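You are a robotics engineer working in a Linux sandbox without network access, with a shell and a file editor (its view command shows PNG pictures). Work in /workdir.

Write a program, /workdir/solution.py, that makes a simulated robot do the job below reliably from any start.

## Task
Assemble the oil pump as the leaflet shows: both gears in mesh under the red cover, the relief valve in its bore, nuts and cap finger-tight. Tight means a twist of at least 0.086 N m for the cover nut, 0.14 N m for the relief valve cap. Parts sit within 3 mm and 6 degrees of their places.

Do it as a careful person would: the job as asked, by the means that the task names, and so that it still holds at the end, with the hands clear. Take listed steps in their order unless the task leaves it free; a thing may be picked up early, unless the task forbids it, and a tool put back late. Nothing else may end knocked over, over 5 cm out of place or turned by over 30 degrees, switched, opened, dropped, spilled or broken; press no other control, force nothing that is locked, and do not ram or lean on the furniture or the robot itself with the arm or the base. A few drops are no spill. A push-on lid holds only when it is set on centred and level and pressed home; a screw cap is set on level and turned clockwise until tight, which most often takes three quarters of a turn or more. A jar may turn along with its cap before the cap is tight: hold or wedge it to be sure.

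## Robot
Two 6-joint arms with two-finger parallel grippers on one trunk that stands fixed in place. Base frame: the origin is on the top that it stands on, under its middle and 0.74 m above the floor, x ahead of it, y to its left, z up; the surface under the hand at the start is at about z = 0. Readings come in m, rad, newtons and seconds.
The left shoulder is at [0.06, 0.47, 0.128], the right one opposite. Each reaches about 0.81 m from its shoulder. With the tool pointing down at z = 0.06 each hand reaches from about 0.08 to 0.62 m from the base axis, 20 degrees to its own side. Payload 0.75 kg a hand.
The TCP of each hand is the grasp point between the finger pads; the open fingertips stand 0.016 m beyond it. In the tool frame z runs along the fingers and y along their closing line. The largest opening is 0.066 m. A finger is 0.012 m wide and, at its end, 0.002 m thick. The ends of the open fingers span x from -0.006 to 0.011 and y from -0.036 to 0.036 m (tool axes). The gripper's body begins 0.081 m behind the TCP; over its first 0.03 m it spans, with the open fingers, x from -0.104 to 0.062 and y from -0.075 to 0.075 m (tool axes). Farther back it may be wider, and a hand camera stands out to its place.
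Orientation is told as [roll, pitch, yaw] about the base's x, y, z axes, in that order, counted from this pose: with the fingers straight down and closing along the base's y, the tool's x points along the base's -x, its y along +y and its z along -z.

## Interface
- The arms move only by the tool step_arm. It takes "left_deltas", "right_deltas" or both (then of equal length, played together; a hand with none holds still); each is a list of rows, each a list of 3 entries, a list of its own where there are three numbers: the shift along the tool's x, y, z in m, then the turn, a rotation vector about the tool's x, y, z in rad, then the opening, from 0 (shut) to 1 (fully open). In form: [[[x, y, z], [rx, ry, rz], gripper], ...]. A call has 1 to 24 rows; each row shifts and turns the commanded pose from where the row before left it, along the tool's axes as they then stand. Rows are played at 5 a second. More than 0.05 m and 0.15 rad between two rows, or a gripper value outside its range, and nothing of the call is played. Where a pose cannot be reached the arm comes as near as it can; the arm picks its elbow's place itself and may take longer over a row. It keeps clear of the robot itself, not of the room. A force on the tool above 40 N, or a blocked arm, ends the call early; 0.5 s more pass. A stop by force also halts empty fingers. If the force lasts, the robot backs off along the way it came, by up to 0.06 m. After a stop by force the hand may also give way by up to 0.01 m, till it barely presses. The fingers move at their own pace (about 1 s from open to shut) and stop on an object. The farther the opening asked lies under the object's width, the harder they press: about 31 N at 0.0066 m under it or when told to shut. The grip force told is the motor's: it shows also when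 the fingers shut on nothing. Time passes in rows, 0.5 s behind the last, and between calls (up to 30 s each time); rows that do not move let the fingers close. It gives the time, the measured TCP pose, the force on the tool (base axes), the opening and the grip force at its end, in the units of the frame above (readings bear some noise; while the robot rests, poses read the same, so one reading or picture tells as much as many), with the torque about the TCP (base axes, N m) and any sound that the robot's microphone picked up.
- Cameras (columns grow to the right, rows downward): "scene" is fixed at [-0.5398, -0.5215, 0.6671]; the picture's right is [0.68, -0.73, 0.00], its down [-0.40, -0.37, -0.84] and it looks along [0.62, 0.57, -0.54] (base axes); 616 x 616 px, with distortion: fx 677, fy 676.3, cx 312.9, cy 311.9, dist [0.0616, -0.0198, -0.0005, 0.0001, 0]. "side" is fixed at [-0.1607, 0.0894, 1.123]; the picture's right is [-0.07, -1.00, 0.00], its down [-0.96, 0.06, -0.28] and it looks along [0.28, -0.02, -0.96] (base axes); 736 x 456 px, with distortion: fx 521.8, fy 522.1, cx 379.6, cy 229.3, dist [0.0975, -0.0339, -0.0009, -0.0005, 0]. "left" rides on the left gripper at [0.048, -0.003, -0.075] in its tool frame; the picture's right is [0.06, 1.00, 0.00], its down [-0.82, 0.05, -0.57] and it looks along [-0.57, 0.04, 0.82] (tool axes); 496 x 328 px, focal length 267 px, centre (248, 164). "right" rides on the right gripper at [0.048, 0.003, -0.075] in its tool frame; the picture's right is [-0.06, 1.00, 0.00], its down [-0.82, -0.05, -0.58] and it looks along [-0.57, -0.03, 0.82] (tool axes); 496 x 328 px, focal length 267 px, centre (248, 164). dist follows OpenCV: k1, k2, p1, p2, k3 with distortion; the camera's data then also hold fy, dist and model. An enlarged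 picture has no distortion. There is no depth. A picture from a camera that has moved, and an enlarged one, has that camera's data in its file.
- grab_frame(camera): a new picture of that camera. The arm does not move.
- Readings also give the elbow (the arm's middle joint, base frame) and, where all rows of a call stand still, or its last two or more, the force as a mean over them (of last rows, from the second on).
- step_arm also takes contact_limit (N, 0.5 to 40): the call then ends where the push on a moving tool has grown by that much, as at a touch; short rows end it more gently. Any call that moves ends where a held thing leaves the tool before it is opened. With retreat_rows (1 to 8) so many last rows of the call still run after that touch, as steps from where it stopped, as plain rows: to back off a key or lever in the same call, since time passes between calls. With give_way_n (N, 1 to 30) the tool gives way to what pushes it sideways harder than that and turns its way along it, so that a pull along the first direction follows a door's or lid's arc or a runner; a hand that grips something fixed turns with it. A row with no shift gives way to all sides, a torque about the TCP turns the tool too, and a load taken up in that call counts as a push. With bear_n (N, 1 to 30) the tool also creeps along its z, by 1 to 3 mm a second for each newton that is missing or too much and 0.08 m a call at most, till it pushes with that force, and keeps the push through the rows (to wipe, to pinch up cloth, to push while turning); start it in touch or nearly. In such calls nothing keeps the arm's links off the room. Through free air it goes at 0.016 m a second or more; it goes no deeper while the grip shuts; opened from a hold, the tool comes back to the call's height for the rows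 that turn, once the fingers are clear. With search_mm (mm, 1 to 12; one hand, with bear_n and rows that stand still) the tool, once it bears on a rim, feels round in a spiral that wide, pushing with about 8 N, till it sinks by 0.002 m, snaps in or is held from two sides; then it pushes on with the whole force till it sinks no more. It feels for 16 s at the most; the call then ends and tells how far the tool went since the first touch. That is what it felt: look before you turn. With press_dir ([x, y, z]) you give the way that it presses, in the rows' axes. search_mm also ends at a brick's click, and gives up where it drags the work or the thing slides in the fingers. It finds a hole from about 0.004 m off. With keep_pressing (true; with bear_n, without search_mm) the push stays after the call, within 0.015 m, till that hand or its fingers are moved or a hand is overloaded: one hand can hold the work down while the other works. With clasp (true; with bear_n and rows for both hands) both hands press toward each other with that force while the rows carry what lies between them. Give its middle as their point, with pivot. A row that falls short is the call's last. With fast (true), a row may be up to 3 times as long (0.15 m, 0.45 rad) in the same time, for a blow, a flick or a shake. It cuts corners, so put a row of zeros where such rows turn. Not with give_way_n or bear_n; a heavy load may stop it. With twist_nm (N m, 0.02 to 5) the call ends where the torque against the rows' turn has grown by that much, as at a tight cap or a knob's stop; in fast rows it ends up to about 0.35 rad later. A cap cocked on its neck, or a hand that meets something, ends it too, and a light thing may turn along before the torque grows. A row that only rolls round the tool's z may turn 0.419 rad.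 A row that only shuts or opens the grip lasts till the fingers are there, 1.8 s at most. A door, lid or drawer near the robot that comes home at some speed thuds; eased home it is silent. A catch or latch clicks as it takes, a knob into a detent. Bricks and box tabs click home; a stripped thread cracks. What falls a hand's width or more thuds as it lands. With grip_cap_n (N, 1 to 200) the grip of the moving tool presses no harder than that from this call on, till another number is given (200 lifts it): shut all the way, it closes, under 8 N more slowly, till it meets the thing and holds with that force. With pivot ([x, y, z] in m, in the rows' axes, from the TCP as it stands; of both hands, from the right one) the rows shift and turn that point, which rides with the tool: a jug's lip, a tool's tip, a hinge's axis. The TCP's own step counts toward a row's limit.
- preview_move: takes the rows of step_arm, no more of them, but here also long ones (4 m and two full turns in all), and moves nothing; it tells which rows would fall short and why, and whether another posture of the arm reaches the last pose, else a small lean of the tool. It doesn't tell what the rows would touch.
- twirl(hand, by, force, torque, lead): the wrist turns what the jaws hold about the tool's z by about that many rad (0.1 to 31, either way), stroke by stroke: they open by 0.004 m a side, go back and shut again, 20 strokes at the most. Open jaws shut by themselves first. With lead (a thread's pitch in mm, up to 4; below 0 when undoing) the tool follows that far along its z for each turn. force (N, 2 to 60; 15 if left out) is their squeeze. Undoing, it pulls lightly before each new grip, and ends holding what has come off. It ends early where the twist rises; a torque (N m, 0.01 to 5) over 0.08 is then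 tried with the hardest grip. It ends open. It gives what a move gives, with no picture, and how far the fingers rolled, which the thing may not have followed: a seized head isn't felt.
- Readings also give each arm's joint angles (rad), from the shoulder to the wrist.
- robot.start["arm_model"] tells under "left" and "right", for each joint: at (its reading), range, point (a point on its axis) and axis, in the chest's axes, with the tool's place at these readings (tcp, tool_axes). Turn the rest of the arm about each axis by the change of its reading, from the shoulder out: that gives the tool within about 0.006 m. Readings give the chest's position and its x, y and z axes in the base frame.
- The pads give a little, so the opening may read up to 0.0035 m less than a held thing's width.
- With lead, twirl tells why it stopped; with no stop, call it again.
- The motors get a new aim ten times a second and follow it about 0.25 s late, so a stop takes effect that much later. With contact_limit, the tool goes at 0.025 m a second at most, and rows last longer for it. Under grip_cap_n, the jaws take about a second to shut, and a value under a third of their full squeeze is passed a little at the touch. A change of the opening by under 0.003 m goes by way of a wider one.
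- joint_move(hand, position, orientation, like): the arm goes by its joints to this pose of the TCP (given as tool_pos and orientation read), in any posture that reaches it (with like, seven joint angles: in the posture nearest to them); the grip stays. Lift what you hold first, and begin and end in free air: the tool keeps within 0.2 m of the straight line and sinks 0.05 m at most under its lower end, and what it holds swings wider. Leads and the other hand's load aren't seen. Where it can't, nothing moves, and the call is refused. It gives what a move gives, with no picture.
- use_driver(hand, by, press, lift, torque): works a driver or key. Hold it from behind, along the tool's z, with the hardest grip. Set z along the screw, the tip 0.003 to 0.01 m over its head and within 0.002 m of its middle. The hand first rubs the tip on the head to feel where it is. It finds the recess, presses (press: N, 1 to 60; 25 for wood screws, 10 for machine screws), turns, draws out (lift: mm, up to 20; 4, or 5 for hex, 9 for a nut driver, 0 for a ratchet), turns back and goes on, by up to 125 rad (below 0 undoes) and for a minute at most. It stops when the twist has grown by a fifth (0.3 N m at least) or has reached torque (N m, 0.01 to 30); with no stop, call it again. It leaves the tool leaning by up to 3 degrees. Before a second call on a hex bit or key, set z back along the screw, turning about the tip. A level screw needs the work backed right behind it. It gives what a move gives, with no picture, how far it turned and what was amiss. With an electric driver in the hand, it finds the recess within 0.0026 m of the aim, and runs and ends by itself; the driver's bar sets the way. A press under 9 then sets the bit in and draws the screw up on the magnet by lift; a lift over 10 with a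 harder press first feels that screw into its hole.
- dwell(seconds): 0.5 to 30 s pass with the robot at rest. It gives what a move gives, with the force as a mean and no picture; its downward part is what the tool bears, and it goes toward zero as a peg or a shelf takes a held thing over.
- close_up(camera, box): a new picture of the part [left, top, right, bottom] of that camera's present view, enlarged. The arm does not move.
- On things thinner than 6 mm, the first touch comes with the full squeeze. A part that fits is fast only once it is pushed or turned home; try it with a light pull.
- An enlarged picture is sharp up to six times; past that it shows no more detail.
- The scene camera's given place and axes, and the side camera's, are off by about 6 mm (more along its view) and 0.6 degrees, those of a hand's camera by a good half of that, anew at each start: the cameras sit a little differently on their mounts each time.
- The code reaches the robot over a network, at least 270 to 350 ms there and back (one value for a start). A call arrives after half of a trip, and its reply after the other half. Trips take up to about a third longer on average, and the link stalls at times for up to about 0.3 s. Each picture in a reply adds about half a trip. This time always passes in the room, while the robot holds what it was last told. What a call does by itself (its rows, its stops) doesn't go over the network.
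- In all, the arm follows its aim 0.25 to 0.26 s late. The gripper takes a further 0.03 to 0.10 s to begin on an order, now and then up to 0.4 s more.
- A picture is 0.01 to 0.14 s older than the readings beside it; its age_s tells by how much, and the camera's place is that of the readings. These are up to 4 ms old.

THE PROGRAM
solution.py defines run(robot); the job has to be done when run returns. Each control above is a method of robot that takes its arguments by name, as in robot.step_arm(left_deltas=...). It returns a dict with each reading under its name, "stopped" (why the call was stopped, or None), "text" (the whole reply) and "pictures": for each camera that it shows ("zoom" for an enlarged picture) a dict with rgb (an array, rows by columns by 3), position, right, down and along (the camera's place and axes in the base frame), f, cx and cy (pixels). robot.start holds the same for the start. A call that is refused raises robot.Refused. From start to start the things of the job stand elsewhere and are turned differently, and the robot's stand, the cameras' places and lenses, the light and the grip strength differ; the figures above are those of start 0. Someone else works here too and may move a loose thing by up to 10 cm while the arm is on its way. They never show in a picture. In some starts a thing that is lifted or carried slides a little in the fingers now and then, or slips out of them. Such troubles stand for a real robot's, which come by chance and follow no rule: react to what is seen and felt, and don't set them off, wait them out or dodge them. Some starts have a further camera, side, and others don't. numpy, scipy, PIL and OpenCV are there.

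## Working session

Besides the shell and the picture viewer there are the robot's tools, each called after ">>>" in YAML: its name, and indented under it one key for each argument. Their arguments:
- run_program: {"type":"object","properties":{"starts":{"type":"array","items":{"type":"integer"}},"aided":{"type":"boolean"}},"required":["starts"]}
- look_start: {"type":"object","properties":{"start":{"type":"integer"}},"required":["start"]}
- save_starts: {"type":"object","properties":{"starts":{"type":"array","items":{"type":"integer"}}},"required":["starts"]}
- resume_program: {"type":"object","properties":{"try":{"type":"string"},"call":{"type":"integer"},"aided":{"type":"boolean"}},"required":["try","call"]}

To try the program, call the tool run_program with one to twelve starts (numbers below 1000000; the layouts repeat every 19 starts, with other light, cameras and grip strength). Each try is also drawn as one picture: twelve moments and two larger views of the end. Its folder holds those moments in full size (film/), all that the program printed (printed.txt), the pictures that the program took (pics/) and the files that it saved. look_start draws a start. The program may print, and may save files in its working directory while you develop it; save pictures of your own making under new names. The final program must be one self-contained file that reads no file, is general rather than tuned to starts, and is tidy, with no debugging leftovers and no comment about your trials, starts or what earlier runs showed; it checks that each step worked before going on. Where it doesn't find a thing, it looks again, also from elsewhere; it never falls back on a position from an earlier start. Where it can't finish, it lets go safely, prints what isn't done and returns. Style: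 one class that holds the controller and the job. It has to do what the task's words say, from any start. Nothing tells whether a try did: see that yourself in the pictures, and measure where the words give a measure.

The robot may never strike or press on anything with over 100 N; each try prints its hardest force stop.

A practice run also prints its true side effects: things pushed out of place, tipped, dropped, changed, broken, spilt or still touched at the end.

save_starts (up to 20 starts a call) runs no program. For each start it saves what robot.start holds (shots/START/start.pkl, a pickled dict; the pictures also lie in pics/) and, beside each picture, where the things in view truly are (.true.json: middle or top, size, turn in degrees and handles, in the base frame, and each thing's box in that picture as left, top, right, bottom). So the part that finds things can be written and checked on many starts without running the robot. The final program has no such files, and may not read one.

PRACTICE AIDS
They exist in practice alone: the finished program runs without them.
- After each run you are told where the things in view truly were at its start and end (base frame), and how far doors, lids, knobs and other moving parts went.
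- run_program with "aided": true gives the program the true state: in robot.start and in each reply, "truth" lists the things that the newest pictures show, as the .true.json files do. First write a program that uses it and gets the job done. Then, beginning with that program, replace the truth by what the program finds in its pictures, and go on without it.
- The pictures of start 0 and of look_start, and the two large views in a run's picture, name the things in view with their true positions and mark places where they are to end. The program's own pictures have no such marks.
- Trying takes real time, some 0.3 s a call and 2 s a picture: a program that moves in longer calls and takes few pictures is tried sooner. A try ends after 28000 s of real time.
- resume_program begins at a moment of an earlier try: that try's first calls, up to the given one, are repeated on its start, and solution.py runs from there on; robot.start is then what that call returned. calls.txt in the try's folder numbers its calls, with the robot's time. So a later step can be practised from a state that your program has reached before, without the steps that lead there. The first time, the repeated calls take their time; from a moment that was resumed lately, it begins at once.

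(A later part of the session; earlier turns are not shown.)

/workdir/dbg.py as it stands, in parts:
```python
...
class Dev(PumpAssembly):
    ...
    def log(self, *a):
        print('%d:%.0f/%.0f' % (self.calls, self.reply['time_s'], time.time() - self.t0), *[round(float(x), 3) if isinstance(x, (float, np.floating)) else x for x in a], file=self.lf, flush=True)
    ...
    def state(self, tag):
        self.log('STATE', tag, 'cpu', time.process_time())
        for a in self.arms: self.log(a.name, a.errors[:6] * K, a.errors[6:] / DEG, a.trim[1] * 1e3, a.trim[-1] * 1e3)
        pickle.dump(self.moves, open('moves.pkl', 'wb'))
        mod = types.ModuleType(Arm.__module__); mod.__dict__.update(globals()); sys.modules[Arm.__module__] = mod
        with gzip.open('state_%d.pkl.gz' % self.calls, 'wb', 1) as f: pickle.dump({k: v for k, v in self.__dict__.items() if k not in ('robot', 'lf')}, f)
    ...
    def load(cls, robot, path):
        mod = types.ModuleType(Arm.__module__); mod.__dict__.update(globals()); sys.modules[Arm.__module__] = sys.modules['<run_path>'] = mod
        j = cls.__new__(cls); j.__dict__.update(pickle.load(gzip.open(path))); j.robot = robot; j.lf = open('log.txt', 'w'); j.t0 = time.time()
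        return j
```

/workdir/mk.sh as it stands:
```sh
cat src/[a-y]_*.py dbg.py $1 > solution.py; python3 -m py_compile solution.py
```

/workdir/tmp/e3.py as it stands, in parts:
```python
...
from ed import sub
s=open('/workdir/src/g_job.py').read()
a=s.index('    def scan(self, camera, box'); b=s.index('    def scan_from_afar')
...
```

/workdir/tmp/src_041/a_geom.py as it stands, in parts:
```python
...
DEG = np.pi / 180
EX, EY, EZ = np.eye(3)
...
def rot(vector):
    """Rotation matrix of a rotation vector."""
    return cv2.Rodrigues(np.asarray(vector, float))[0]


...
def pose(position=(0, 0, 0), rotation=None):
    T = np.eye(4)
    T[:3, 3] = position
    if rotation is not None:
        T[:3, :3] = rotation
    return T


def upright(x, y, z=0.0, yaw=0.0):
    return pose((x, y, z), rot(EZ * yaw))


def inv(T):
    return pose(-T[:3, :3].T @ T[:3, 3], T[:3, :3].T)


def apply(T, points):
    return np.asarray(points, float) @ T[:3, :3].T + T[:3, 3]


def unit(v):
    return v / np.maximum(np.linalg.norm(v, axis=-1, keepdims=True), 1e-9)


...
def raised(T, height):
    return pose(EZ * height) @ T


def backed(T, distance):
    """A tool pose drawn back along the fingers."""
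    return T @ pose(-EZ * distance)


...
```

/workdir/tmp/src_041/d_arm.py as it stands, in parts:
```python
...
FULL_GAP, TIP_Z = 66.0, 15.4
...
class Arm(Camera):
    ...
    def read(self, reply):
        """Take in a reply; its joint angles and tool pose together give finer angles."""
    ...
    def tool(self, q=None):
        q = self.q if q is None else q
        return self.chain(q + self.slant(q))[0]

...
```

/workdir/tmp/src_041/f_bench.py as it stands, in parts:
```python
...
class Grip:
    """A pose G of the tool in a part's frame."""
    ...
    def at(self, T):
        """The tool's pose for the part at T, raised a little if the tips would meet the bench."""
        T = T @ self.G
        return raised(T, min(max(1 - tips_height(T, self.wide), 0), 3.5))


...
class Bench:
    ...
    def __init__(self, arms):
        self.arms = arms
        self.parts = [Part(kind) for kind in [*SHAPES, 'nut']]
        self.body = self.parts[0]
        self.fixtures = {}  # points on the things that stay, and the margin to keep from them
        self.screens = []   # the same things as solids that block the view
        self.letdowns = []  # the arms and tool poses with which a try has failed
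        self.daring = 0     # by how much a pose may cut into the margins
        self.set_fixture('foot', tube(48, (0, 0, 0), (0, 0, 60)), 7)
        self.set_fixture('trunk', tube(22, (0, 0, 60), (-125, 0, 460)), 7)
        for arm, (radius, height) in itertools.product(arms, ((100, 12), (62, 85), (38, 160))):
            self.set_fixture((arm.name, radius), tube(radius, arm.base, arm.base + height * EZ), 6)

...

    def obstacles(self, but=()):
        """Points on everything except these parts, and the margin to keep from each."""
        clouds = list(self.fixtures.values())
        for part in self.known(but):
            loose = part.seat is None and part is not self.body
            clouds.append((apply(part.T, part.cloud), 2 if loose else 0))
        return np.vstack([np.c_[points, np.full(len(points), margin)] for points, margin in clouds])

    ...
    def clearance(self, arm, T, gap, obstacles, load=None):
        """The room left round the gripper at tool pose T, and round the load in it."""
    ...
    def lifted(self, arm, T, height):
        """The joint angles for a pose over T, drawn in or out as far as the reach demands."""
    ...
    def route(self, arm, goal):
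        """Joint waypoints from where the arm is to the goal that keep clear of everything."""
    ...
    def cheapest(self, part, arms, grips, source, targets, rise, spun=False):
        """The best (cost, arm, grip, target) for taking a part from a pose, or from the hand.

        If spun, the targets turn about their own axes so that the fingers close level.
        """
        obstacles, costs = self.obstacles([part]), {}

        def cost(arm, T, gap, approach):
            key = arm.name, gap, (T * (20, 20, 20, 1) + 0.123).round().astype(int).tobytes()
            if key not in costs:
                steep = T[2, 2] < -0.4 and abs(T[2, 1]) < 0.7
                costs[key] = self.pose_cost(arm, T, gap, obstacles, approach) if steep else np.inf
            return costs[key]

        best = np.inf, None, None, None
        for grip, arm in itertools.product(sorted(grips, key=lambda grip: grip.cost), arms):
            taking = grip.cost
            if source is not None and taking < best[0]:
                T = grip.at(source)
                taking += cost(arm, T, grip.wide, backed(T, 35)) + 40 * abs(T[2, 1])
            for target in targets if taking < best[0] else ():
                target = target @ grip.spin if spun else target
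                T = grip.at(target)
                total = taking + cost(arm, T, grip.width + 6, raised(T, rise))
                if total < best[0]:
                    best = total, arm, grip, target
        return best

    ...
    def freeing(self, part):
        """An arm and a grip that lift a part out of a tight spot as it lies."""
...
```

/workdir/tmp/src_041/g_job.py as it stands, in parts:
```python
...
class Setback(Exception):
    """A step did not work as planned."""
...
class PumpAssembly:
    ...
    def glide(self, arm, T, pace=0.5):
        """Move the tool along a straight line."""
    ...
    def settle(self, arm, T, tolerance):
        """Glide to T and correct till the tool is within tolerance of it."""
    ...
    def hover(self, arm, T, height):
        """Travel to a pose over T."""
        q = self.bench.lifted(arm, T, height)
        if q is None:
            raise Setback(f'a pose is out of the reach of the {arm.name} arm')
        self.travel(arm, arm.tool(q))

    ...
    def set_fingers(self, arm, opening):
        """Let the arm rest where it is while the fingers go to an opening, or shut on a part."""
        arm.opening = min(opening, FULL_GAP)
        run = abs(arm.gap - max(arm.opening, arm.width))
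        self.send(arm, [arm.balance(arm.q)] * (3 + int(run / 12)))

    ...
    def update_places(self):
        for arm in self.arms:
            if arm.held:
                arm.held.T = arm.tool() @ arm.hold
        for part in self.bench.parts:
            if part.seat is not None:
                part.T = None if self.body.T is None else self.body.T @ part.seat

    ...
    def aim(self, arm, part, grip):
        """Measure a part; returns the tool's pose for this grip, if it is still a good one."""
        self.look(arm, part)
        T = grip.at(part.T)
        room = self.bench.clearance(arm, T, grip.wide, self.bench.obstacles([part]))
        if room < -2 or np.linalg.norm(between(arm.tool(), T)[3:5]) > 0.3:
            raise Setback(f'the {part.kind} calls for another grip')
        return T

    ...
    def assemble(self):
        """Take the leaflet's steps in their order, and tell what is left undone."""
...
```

View /workdir/runs/043_start309883/film.png

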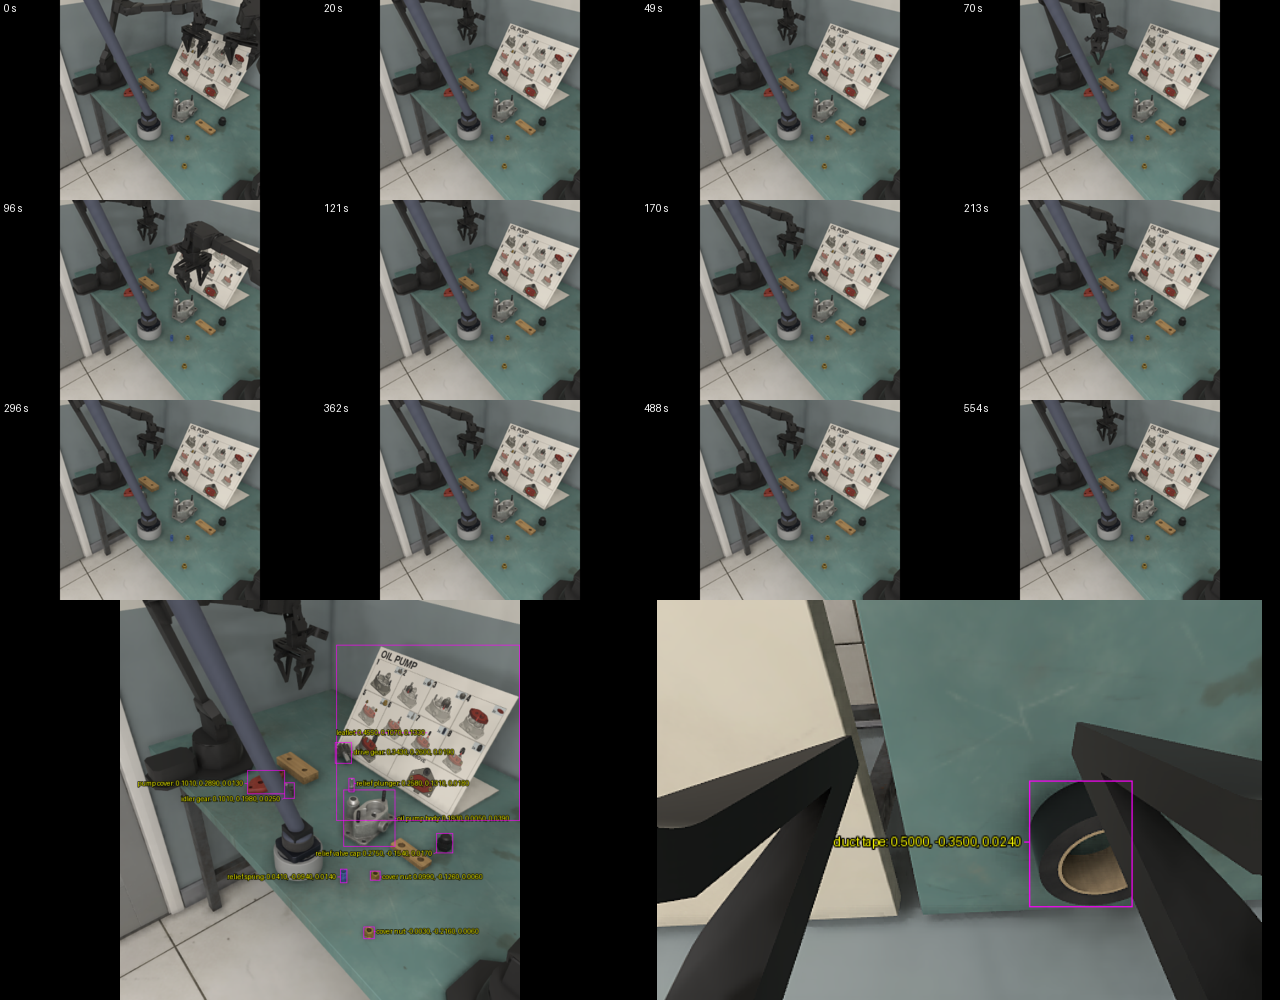

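```bash
cd /workdir && sed -n 135,226p src/f_bench.py; cat src/d_arm.py | sed -n 1,215p; cat dbg.py
```

```text
    def clearance(self, arm, T, gap, obstacles, load=None):
        """The room left round the gripper at tool pose T, and round the load in it."""
        solids = arm.solids(T, gap) + ([(load.solid, T @ arm.hold)] if load else [])
        near = obstacles[np.linalg.norm(obstacles[:, :3] - apply(T, -80 * EZ), axis=1) < 190]
        room = min(apply(T, PALM_RIM)[:, 2].min() - 6, 5 * tips_height(T, gap), 40)
        for solid, at in solids if len(near) else ():
            room = min(room, (solid.outside(apply(inv(at), near[:, :3])).max(1) - near[:, 3]).min())
        return room

    def pose_cost(self, arm, T, gap, obstacles, approach):
        """How awkward it is to come to tool pose T from another; infinite if it cannot be done."""
        q, before = arm.solve(T), arm.solve(approach)
        if q is None or before is None or min(q[2], before[2]) < 0.75:
            return np.inf
        leeway = min(map(arm.leeway, (q, (q + before) / 2, before))) - 3
        room = self.clearance(arm, T, gap, obstacles)
        if min(room, leeway) < -self.daring:
            return np.inf
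        high = obstacles[obstacles[:, 3] > 2]
        roomy = min(self.clearance(arm, at, gap, high) for at in (T, approach))
        reach = np.linalg.norm((backed(T, 200)[:3, 3] - arm.base)[:2])
        at_body = self.body.T is not None and apart(T, self.body.T) <= 70
        facing = (inv(T) @ self.body.T)[0, 3] if at_body else 0
        letdowns = sum(other is arm and np.linalg.norm(between(T, at) * (1, 1, 1, 40, 40, 40)) < 20
                       for other, at in self.letdowns)
        faults = (4 * (5 - room), 0.5 * (25 - roomy), 2 * (12 - leeway), 0.15 * (reach - 480),
                  0.15 * (190 - reach), 20 * (abs(q[5]) - 2.6), 30 * (0.6 - q[4]), abs(q[5]),
                  200 * (q[2] - 2.55), 0.1 * facing + 7, 15 * letdowns)
        return np.maximum(faults, 0).sum() if roomy > -self.daring and letdowns < 2 else np.inf

    def lifted(self, arm, T, height):
        """The joint angles for a pose over T, drawn in or out as far as the reach demands."""
        outward = unit((T[:3, 3] - arm.base) * (1, 1, 0))
        for shift in (0, -20, 20, -45, 45, -80, 80):
            q = arm.solve(pose(outward * shift + EZ * height) @ T)
            if q is not None and q[2] > 0.6 and arm.leeway(q) > (2 if height < 70 else 12):
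                return q
        return None

    @staticmethod
    def stride(a, b):
        """The number of rows that it takes from one set of joint angles to another."""
        change = np.abs(b - a)
        return max(np.linalg.norm(change[:3] * (15, 13, 11)),
                   7.5 * (change[0] + change[3] + change[5]), 7 * change[4])

    @staticmethod
    def high_poses(arm, goal):
        """Joint angles scattered high over the way to a goal, for detours."""
        start, end = arm.tool()[:3, 3], arm.tool(goal)[:3, 3]
        random = np.random.default_rng(0)
        for _ in range(2000):
            x, y, _ = start + random.random() * (end - start) + random.normal(0, 90, 3)
            place = np.clip(x, 0, 280 if arm.held else 420), y, random.uniform(130, 280)
            q = arm.solve(pose(place, DOWN))
            if q is not None:
                share = random.choice([0, 1, random.uniform(-0.5, 1.5)])
                q[5] = arm.q[5] + share * (goal - arm.q)[5]
                if abs(q[5]) < 3:
                    yield q

    def route(self, arm, goal):
        """Joint waypoints from where the arm is to the goal that keep clear of everything."""
        obstacles = self.obstacles([arm.held])
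        gap = max(arm.gap, arm.opening)
        start, end = arm.tool(), arm.tool(goal)

        def room(q):
            T = arm.tool(q)
            lowest = T[2, 3] - TIP_Z
            if arm.held:
                lowest = apply(T @ arm.hold, arm.held.cloud)[:, 2].min()
            return min(lowest, arm.leeway(q), self.clearance(arm, T, gap, obstacles, arm.held))

        def needed(q):
            return min(wanted, *[given - 2 + 3 * self.stride(q, at) for at, given in ends])

        def clear(a, b):
            key = a.tobytes(), b.tobytes(), wanted
            if key not in checked:
                steps = np.linspace(a, b, int(2 * self.stride(a, b)) + 2)
                checked[key] = all(room(q) > needed(q) for q in steps)
            return checked[key]

        def aside(T):
            around = (arm.solve(upright(*shift, 35) @ T) for shift in ring(60, corners=12))
            return max((q for q in around if q is not None), key=room, default=None)

        checked, ends = {}, [(q, room(q)) for q in (arm.q, goal)]
        ups, downs = ([q] + [self.lifted(arm, T, h) for h in (35, 75, 120, 190)]
                      for q, T in ((arm.q, start), (goal, end)))
# ------------------------------------------------------- models of the robot

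FULL_GAP, TIP_Z = 66.0, 15.4
DOWN = np.diag([-1.0, 1.0, -1.0])
FINGER = [Solid(corners_of(((-2.2, 9.2), (-0.2, 2.2), (16,)), ((-16.5, 18), (3, 17), (-24,)),
                           ((-35, 26), (7, 36), (-81,)))),
          Solid(corners_of(((0, 29.5), (7, 42), (-81, -51))))]
PALM = [Solid(corners_of(box)) for box in (
    ((-35, 38), (-75, 75), (-135, -81)), ((-104, -30), (-26, 26), (-150, -81)),
    ((35, 62), (-22, 22), (-115, -68)), ((-40, 40), (-40, 40), (-230, -135)))]
PALM_RIM = corners_of(((-104, 62), (-26, 26), (-75,)), ((0,), (-75, 75), (-81,)))

# The hand as balls (x, y, z, radius), as the robot sees it when it keeps clear of itself.
HAND_BALLS = np.array([(x, side * y, z, radius) for side in (1, -1) for x, y, z, radius in (
    (2, 33.5, 0, 8), (1, 40, -42, 21), (0, 48, -86, 26), (-93, 7, -123, 17), (60, 6, -100, 1))])


def finger_poses(gap):
    return [pose(EY * side * gap / 2, np.diag([1, side, 1])) for side in (1, -1)]


def fingers_shape(gap):
    """The edges of both fingers that the hand's camera sees, in the tool's frame."""
    s = Shape('grey', 1, 2 * np.pi, 0.6)
    for T in finger_poses(gap):
        for edge in (((8.6, 0, TIP_Z), (-1.44, 0, TIP_Z)), ((-1.44, 0, TIP_Z), (-15.3, 3.6, -24)),
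                     ((8.6, 1.2, TIP_Z), (17.3, 16, -24)), ((1.7, 2.0, -1.6), (10.3, 5.8, -43.9))):
            s.line(*apply(T, edge))
    return s


def turn_between(axis, a, b):
    """The angle about an axis that takes direction a nearest to direction b."""
    return np.arctan2(np.linalg.det([axis, a, b]), a @ b - (a @ axis) * (b @ axis))


class Camera:
    """A fixed camera; errors is the estimated step from its given pose to its true one."""

    def __init__(self, name, start):
        self.name = name
        self.picture = start['pictures'][name]
        self.mount = camera_pose(self.picture)
        self.doubt = np.array([7, 7, 7, 0.01, 0.01, 0.01])
        self.errors = np.zeros(6)
        self.q = None

    def eye(self, q):
        return nudged(self.mount, self.errors)

    def slopes(self, q, point):
        """The step of a pose seen at this point per unit of each error."""
        lever = np.cross(np.eye(3), point - self.eye(q)[:3, 3]).T
        return np.block([[np.eye(3), lever], [np.zeros((3, 3)), np.eye(3)]])


class Arm(Camera):
    """An arm with its camera: errors of the mount, of the joints' zeros, and their sag."""
    JOINTS = [0, 1, 3, 4, 5, 6]
    # A joint rests off its command by its droop and friction, which grow with its torque.
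    DROOP = np.array([0, 3.6, 1.0, 0, 0, 0]) * 1e-3
    FRICTION = np.array([2.4, 5.5, 0, 1.2, 4.0, 3]) * 1e-3
    LOAD_FRICTION = np.array([0, 1.8, 1.7, 0, 0, 0]) * 1e-3
    GIVE = np.array([0, 1, 1, 0, 0, 0]) / 80
    LEAST_STEP = np.array([0.35, 1.4, 0.5, 0.7, 0.7, 2.0]) * 1e-3

    def __init__(self, name, start):
        super().__init__(name, start)
        model, chest = start['arm_model'][name], np.array(start['chest position']) * 1000
        self.zero, self.limits, points, axes = (np.array(model[key], float)[self.JOINTS]
                                                for key in ('at', 'range', 'point', 'axis'))
        self.points, self.axes = points * 1000 + chest.round(), unit(axes)
        self.base = self.points[1] * (1, 1, 0)
        self.outward = EY * np.sign(self.base[1])
        self.home = pose(np.array(model['tcp']) * 1000 + chest.round(),
                         rot(rotvec(np.array(model['tool_axes']).T)))
        self.doubt = np.r_[[3] * 3, [0.007] * 3, 0.015, 0.02, 0.02, 0.05, 0.04, 0.04,
                           1e-6, 0.002, 0.003, 0.012, 0.008, 1e-6]
        self.errors = np.zeros(18)
        self.read(start)
        self.mount = inv(self.chain(self.q)[0]) @ self.mount
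        self.command = self.q.copy()
        self.opening = FULL_GAP
        self.trim = {1: np.zeros(6), -1: np.zeros(6)}  # learnt part of the lead, for each way
        self.way = np.ones(6)  # the way that each joint last moved
        self.held = None       # the part between the fingers
        self.hold = None       # its pose in the tool's frame
        self.hold_share = 1.0  # how well that pose matched the last picture
        self.width = 0.0       # its width between the pads
        self.adrift = True     # whether the command is not known exactly
        self.walled = True     # whether a wall may stand right beside the arm's foot
        self.parked = False

    def read(self, reply):
        """Take in a reply; its joint angles and tool pose together give finer angles."""
        q = np.array(reply[self.name + '_joint angles'])[self.JOINTS]
        turned = Rotation.from_euler('xyz', reply[self.name + '_orientation']).as_matrix()
        told = pose(np.array(reply[self.name + '_tool_pos']) * 1000, turned @ DOWN)
        T, points, axes = self.chain(q)
        weights = 1 / np.array([0.12] * 3 + [7e-4] * 3)
        slopes = np.c_[np.cross(axes, T[:3, 3] - points), axes] * weights
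        self.q = q + np.linalg.solve(slopes @ slopes.T + np.eye(6) / 6e-4 ** 2,
                                     slopes @ (between(T, told) * weights))
        self.gap = reply[self.name + '_finger_gap'] * 1000
        self.force = np.array(reply[self.name + '_ft_force'])
        self.torque = np.array(reply[self.name + '_torque'])

    def emptied(self):
        """Whether the fingers have shut further than the held part would let them."""
        return self.held is not None and self.gap < self.width - 4

    def chain(self, q):
        """The tool's pose and the joints' points and axes for these angles."""
        R, shift = np.eye(3), np.zeros(3)
        points, axes = np.empty((2, 6, 3))
        for j, angle in enumerate(q - self.zero):
            points[j], axes[j] = R @ self.points[j] + shift, R @ self.axes[j]
            R = R @ rot(self.axes[j] * angle)
            shift = points[j] - R @ self.points[j]
        return pose(shift, R) @ self.home, points, axes

    def gravity(self, q):
        """The torque of the links' weight on each joint, in N m."""
        T, p, axes = self.chain(q)
        moments = np.array([0 * p[0], 0.2 * p[1] + 0.6 * p[2], 0.4 * p[3], 0.3 * p[4],
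                            0.47 * p[5] + 0.23 * T[:3, 3], 0 * p[5]])
        carried = np.array([2.2, 2.2, 1.4, 1.0, 0.7, 0])
        levers = np.cumsum(moments[::-1], 0)[::-1] - carried[:, None] * p
        return 9.81e-3 * (levers[:, 0] * axes[:, 1] - levers[:, 1] * axes[:, 0])

    def slant(self, q):
        """How far the true joint angles lie from the read ones."""
        return self.errors[6:12] + self.errors[12:] * self.gravity(q)

    def tool(self, q=None):
        q = self.q if q is None else q
        return self.chain(q + self.slant(q))[0]

    def lens(self):
        return nudged(self.mount, self.errors[:6])

    def eye(self, q):
        return self.tool(q) @ self.lens()

    def slopes(self, q, point):
        T, points, axes = self.chain(q + self.slant(q))
        R = T[:3, :3]
        lever = np.cross(R.T, point - apply(T, self.lens()[:3, 3])).T
        joints = np.c_[np.cross(axes, point - points), axes].T
        return np.c_[np.block([[R, lever], [0 * R, R]]), joints, joints * self.gravity(q)]

    def solve(self, T):
        """The joint readings at which the tool truly stands at T, or None."""
        p, a, turns = self.points, self.axes, np.zeros(6)
        wrist = apply(T @ inv(self.home), p[4]) - p[1]
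        upper, fore = p[2] - p[1], p[4] - p[2]
        squares = np.array([upper @ upper, fore @ fore])
        bend = (wrist @ wrist - squares.sum()) / 2 / np.sqrt(squares.prod())
        if abs(bend) > 0.96:
            return None
        turns[0] = turn_between(a[0], p[4] - p[1], wrist)
        turns[2] = np.arccos(bend) - turn_between(a[2], upper, fore)
        R = rot(a[0] * turns[0])
        turns[1] = turn_between(a[1], upper + rot(a[2] * turns[2]) @ fore, R.T @ wrist)
        R = R @ rot(a[1] * turns[1]) @ rot(a[2] * turns[2])
        rest = R.T @ T[:3, :3] @ self.home[:3, :3].T
        turns[3] = turn_between(a[3], a[5], rest @ a[5])
        rest = rot(-a[3] * turns[3]) @ rest
        turns[4] = turn_between(a[4], a[5], rest @ a[5])
        turns[5] = turn_between(a[5], a[4], rot(-a[4] * turns[4]) @ rest @ a[4])
        q = self.zero + turns
        reached, points, axes = self.chain(q)
        slopes = np.c_[np.cross(axes, reached[:3, 3] - points), axes].T
        q += np.linalg.lstsq(slopes, between(reached, T), rcond=None)[0]
        q = wrap(q - self.slant(q - self.errors[6:12]))
        inside = (q > self.limits[:, 0] + 0.04) & (q < self.limits[:, 1] - 0.04)
        return q if inside.all() and q[4] > 0.25 and abs(q[3]) < 1.7 else None

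    def leeway(self, q):
        """How far the arm is from the wall, and from being stopped near its foot or the trunk."""
        T, points, axes = self.chain(q)
        balls = apply(T, HAND_BALLS[:, :3])
        rooms = [np.linalg.norm(np.cross(balls - (21, 0, 60), (-0.373, 0, 0.928)), axis=1) - 25]
        for middle, radius, top, rim in ((self.base, 95, 75, 24), (0 * EZ, 30, 42, 28)):
            out = np.linalg.norm((balls - middle)[:, :2], axis=1)
            beyond = np.c_[out - radius, balls[:, 2] - top]
            rooms.append(np.linalg.norm(np.maximum(beyond, 0), axis=1) - rim)
        radii = HAND_BALLS[:, 3] + 14 * (1 - T[2, 2] ** 2)
        if not self.walled:
            return np.min(rooms - radii)
        rooms.append(95 - (balls - self.base) @ self.outward)
        elbow = points[2] + self.errors[6:8] @ np.cross(axes[:2], points[2] - points[:2])
        return min(np.min(rooms - radii), 50 - (elbow - self.base) @ self.outward)

    def lead(self, q):
        """How far the command has to lie beyond q for the joints to come to rest there."""
        torque = self.gravity(q)
        friction = self.FRICTION + self.LOAD_FRICTION * np.abs(torque)
        trim = np.where(self.way > 0, self.trim[1], self.trim[-1])
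        return self.way * friction - self.DROOP * torque + trim

    def drift(self):
        """The part of the learnt lead that is the same both ways."""
        return (self.trim[1] + self.trim[-1]) / 2

    def balance(self, q):
        """The command that urges no joint away from q."""
        return q - self.DROOP * self.gravity(q) + self.drift()

    def press(self, force):
        """The command that makes the tool bear down with this force, beyond the friction."""
        T, points, axes = self.chain(self.q)
        urge = -force * np.cross(axes, T[:3, 3] - points)[:, 2] / 1000 * self.GIVE
        self.way = np.where(urge, np.sign(urge), self.way)
        return np.where(urge, self.q + self.lead(self.q) + urge, self.command)
import pickle, time, traceback, types, sys, gzip
np.set_printoptions(precision=2, suppress=True, linewidth=200)
K = np.array([1, 1, 1, 57.3, 57.3, 57.3])
NAMES={'oil pump body':'body','drive gear':'drive','idler gear':'idler','pump cover':'cover','cover nut':'nut','relief plunger':'plunger','relief spring':'spring','relief valve cap':'cap'}
def true_pose(t):
    k=NAMES[t['name']]; c=np.array(t['centre'])*1000
    T=upright(c[0],c[1],t['foot_top_z'][0]*1000,t['yaw']*DEG)
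    if k=='body': T=T@pose((0,-11.5,0))
    return T
class Dev(PumpAssembly):
    def __init__(self, robot):
        self.reply = robot.start; self.moves = []; self.n = 0; self.t0 = time.time(); self.lf = open('log.txt', 'w'); self.last = set(); self.calls = 0
        super().__init__(robot)
    def order(self, *a, **k):
        self.calls += 1
        return super().order(*a, **k)
    def log(self, *a):
        print('%d:%.0f/%.0f' % (self.calls, self.reply['time_s'], time.time() - self.t0), *[round(float(x), 3) if isinstance(x, (float, np.floating)) else x for x in a], file=self.lf, flush=True)
    def note(self, reply):
        self.calls += 1
        for t in reply.get('truth') or ():
            key = t['name'], tuple(t['centre']), t.get('yaw'), t.get('tilt')
            if key not in self.last and t['name'] not in NAMES: self.last.add(key); self.log('    TRUE other', *key)
            if key not in self.last and t['name'] in NAMES:
                self.last.add(key); self.log('    TRUE', NAMES[t['name']], true_pose(t)[:3, 3], t['yaw'], t['tilt'])
    def show(self, name, view, part, match):
        self.n += 1
        T = match.T if name.startswith(('lost', 'onbody')) else part.T
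        self.log('#%d' % self.n, name, 'share', match.share, match.count, 'T', T[:3, 3], 'yaw %.1f tilt %.1f' % (yaw_of(T) / DEG, tilt_of(T) / DEG), 'lm', part.landmark)
        im = view.rgb[:, :, ::-1].copy()
        for u, v in view.outline(part.shape, T)[2][::2]: im[int(round(v)), int(round(u))] = (0, 255, 0)
        cv2.imwrite('v%03d_%s.jpg' % (self.n, name.replace(' ', '')), im)
    def state(self, tag):
        self.log('STATE', tag, 'cpu', time.process_time())
        for a in self.arms: self.log(a.name, a.errors[:6] * K, a.errors[6:] / DEG, a.trim[1] * 1e3, a.trim[-1] * 1e3)
        pickle.dump(self.moves, open('moves.pkl', 'wb'))
        mod = types.ModuleType(Arm.__module__); mod.__dict__.update(globals()); sys.modules[Arm.__module__] = mod
        with gzip.open('state_%d.pkl.gz' % self.calls, 'wb', 1) as f: pickle.dump({k: v for k, v in self.__dict__.items() if k not in ('robot', 'lf')}, f)
    @classmethod
    def load(cls, robot, path):
        mod = types.ModuleType(Arm.__module__); mod.__dict__.update(globals()); sys.modules[Arm.__module__] = sys.modules['<run_path>'] = mod
        j = cls.__new__(cls); j.__dict__.update(pickle.load(gzip.open(path))); j.robot = robot; j.lf = open('log.txt', 'w'); j.t0 = time.time()
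        return j
```

```bash
cd /workdir && cat t55.py | head -20; python3 - <<'E'
import re
p='src/f_bench.py'; s=open(p).read()
s=s.replace('''    def obstacles(self, but=()):
        """Points on everything except these parts, and the margin to keep from each."""
        clouds = list(self.fixtures.values())
''','''    def obstacles(self, but=(), narrow=False):
        """Points on everything except these parts, and the margin to keep from each."""
        clouds = [(points, 3 if narrow else margin) for points, margin in self.fixtures.values()]
''')
s=s.replace("obstacles, costs = self.obstacles([part]), {}","obstacles, costs = self.obstacles([part], narrow=self.daring > 0), {}")
s=s.replace("        self.daring = 0     # by how much a pose may cut into the margins","        self.daring = 0     # by how much a pose may cut into the narrowest margins")
open(p,'w').write(s)
p='src/g_job.py'; s=open(p).read()
s=s.replace("room = self.bench.clearance(arm, T, grip.wide, self.bench.obstacles([part]))","room = self.bench.clearance(arm, T, grip.wide, self.bench.obstacles([part], narrow=True))")
open(p,'w').write(s)
E
diff -r tmp/src_041 src; cat src/[a-y]_*.py dbg.py > tmp/devsol.py
cat > t58.py <<'E'
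import sys,time
src=open('tmp/devsol.py').read(); exec(src)
import os
os.chdir('tmp')
j=Dev.load(None,'../runs/043_start309883/state_102.pkl.gz')
b=j.bench; part=j.steps[0][0]; print(part.T)
b.letdowns=[]
t=time.time(); plan=b.freeing(part); print(plan,time.time()-t)
if plan:
    arm,grip=plan; T=grip.at(part.T); print(arm.name,grip.width,grip.cost,T,b.clearance(arm,T,grip.wide,b.obstacles([part])),b.clearance(arm,T,grip.wide,b.obstacles([part],True)))
    clear = TIP_Z - apply(inv(grip.G), part.cloud)[:, 2].min()
    q=b.lifted(arm,backed(T,clear+35),10); print(q, b.route(arm,q))
E
python3 t58.py; grep LEAFLET runs/043_start309883/log.txt
```

```text
import sys; sys.path.insert(0,'/workdir')
from t54 import *
for seed in eval(sys.argv[1]):
    j,part,seat,engage,o=case(seed); B=j.bench; ob=B.obstacles([part]); out=o
    leans = tuple(lean for lean in range(-180, 180, 12) if abs(abs(lean) - 90) < 62)
    for name,gs in (('side',grips_of(part.kind,leans)+grips_of(part.kind,leans,np.inf,(4,-4,7,-7))),('end',ends_of(part.kind))):
        best=(-99,)
        for g in gs:
            T=g.at(part.T)
            if T[2,2]>-.4 or abs(T[2,1])>=.7: continue
            for a in j.arms:
                q,b=a.solve(T),a.solve(backed(T,35))
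                if q is None or b is None or min(q[2],b[2])<.75: continue
                lee=min(a.leeway(q),a.leeway(b))-3; room=B.clearance(a,T,g.wide,ob)
                best=max(best,(round(min(lee,room),1),round(lee,1),round(room,1),round(B.clearance(a,T,g.width+6,ob),1),a.name,round(q[2],2)))
        out+=' %s %s'%(name,[x if isinstance(x,str) else float(x) for x in best[1:]])
    print(out,'body',j.body.T[:2,3].round(),flush=True)
diff -r tmp/src_041/f_bench.py src/f_bench.py
98c98
<         self.daring = 0     # by how much a pose may cut into the margins
---
>         self.daring = 0     # by how much a pose may cut into the narrowest margins
111c111
<     def obstacles(self, but=()):
---
>     def obstacles(self, but=(), narrow=False):
113c113
<         clouds = list(self.fixtures.values())
---
>         clouds = [(points, 3 if narrow else margin) for points, margin in self.fixtures.values()]
273c273
<         obstacles, costs = self.obstacles([part]), {}
---
>         obstacles, costs = self.obstacles([part], narrow=self.daring > 0), {}
diff -r tmp/src_041/g_job.py src/g_job.py
480c480
<         room = self.bench.clearance(arm, T, grip.wide, self.bench.obstacles([part]))
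---
>         room = self.bench.clearance(arm, T, grip.wide, self.bench.obstacles([part], narrow=True))
[[  0.72  -0.62  -0.31 357.85]
 [ -0.41  -0.01  -0.91 291.4 ]
 [  0.57   0.78  -0.26  28.24]
 [  0.     0.     0.     1.  ]]
(<__main__.Arm object at 0x7fa016d28ad0>, <__main__.Grip object at 0x7fa02fd37cd0>) 4.980011224746704
left 13.0 56.0 [[  0.27   0.95   0.18 341.69]
 [  0.79  -0.32   0.52 244.05]
 [  0.55  -0.    -0.84  24.62]
 [  0.     0.     0.     1.  ]] -10.0393137529617 1.960686247038299
[ 0.97  0.36  1.69 -0.4   1.5  -0.77] [array([-0.02, -0.28,  2.06,  0.05,  1.38,  0.02]), array([-0.02, -0.3 ,  1.83,  0.05,  1.63,  0.02]), array([ 0.97,  0.27,  1.56, -0.4 ,  1.7 , -0.87]), array([ 0.97,  0.36,  1.69, -0.4 ,  1.5 , -0.77])]
1:0/2 LEAFLET side 0.879 [459.24 110.82   6.76] -90.985
46:121/287 LEAFLET side 0.868 [455.3  105.08   7.42] -91.005
```

```bash
cd /workdir && cat > drop5.py <<'E'
class Drop(Dev):
    def screw(self,part,seat): return True
    def order(self,*a,**k):
        if time.time()-self.t0>1200: raise RuntimeError('time')
        return super().order(*a,**k)
    def insert(self,arm,seat,engage,enough):
        part=arm.held
        if part.kind not in self.kinds: return super().insert(arm,seat,engage,enough)
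        self.kinds.remove(part.kind); B=self.bench
        P=B.fixtures['leaflet'][0].reshape(29,21,2,3); foot=P[:,0,0]; back=unit((P[0,-1,1]-P[0,0,1])*(1,1,0))
        r=np.ptp(part.box,axis=1)[:2].min()/2
        spots=[upright(*(f-back*(r+self.rng.uniform(2,6)))[:2],0,y*DEG) for f in foot[1:-1:3] for y in range(0,360,30)]
        B.daring=2; c,a,_,T=B.cheapest(part,[arm],[Grip(inv(arm.hold),arm.width)],None,spots,35); B.daring=0
        if a is None: self.log('NOINDUCE',part.kind); return super().insert(arm,seat,engage,enough)
        h=self.rng.choice([1,25,40])
        self.hover(arm,T@inv(arm.hold),45); self.settle(arm,raised(T@inv(arm.hold),h)@pose(rotation=rot(EY*(h>1)*self.rng.uniform(-.15,.15))),2)
        self.update_places(); self.set_fingers(arm,arm.width+6); self.glide(arm,raised(arm.tool(),40)); self.set_fingers(arm,0); self.log('INDUCED',part.kind,T[:3,3],h,arm.gap); self.attempt=None
        raise Setback('induced')
    def choose_grip(self,part,seats,rise):
        arm,grip=super().choose_grip(part,seats,rise)
        self.log('ROOM',self.bench.clearance(arm,grip.at(part.T),grip.wide,self.bench.obstacles([part]))); return arm,grip
def run(robot):
    j=Drop(robot); j.rng=np.random.default_rng(int(robot.start['pictures']['scene']['rgb'].sum())); j.kinds=list(j.rng.choice(['idler','nut','plunger','spring','cap'],2,replace=False)); j.log('FIRST',j.kinds)
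    del j.steps[4]
    try: j.assemble()
    except Exception as e: print(repr(e)); j.log(traceback.format_exc())
    j.state('end')
E
sh mk.sh drop5.py
```

```text
(no output)
```

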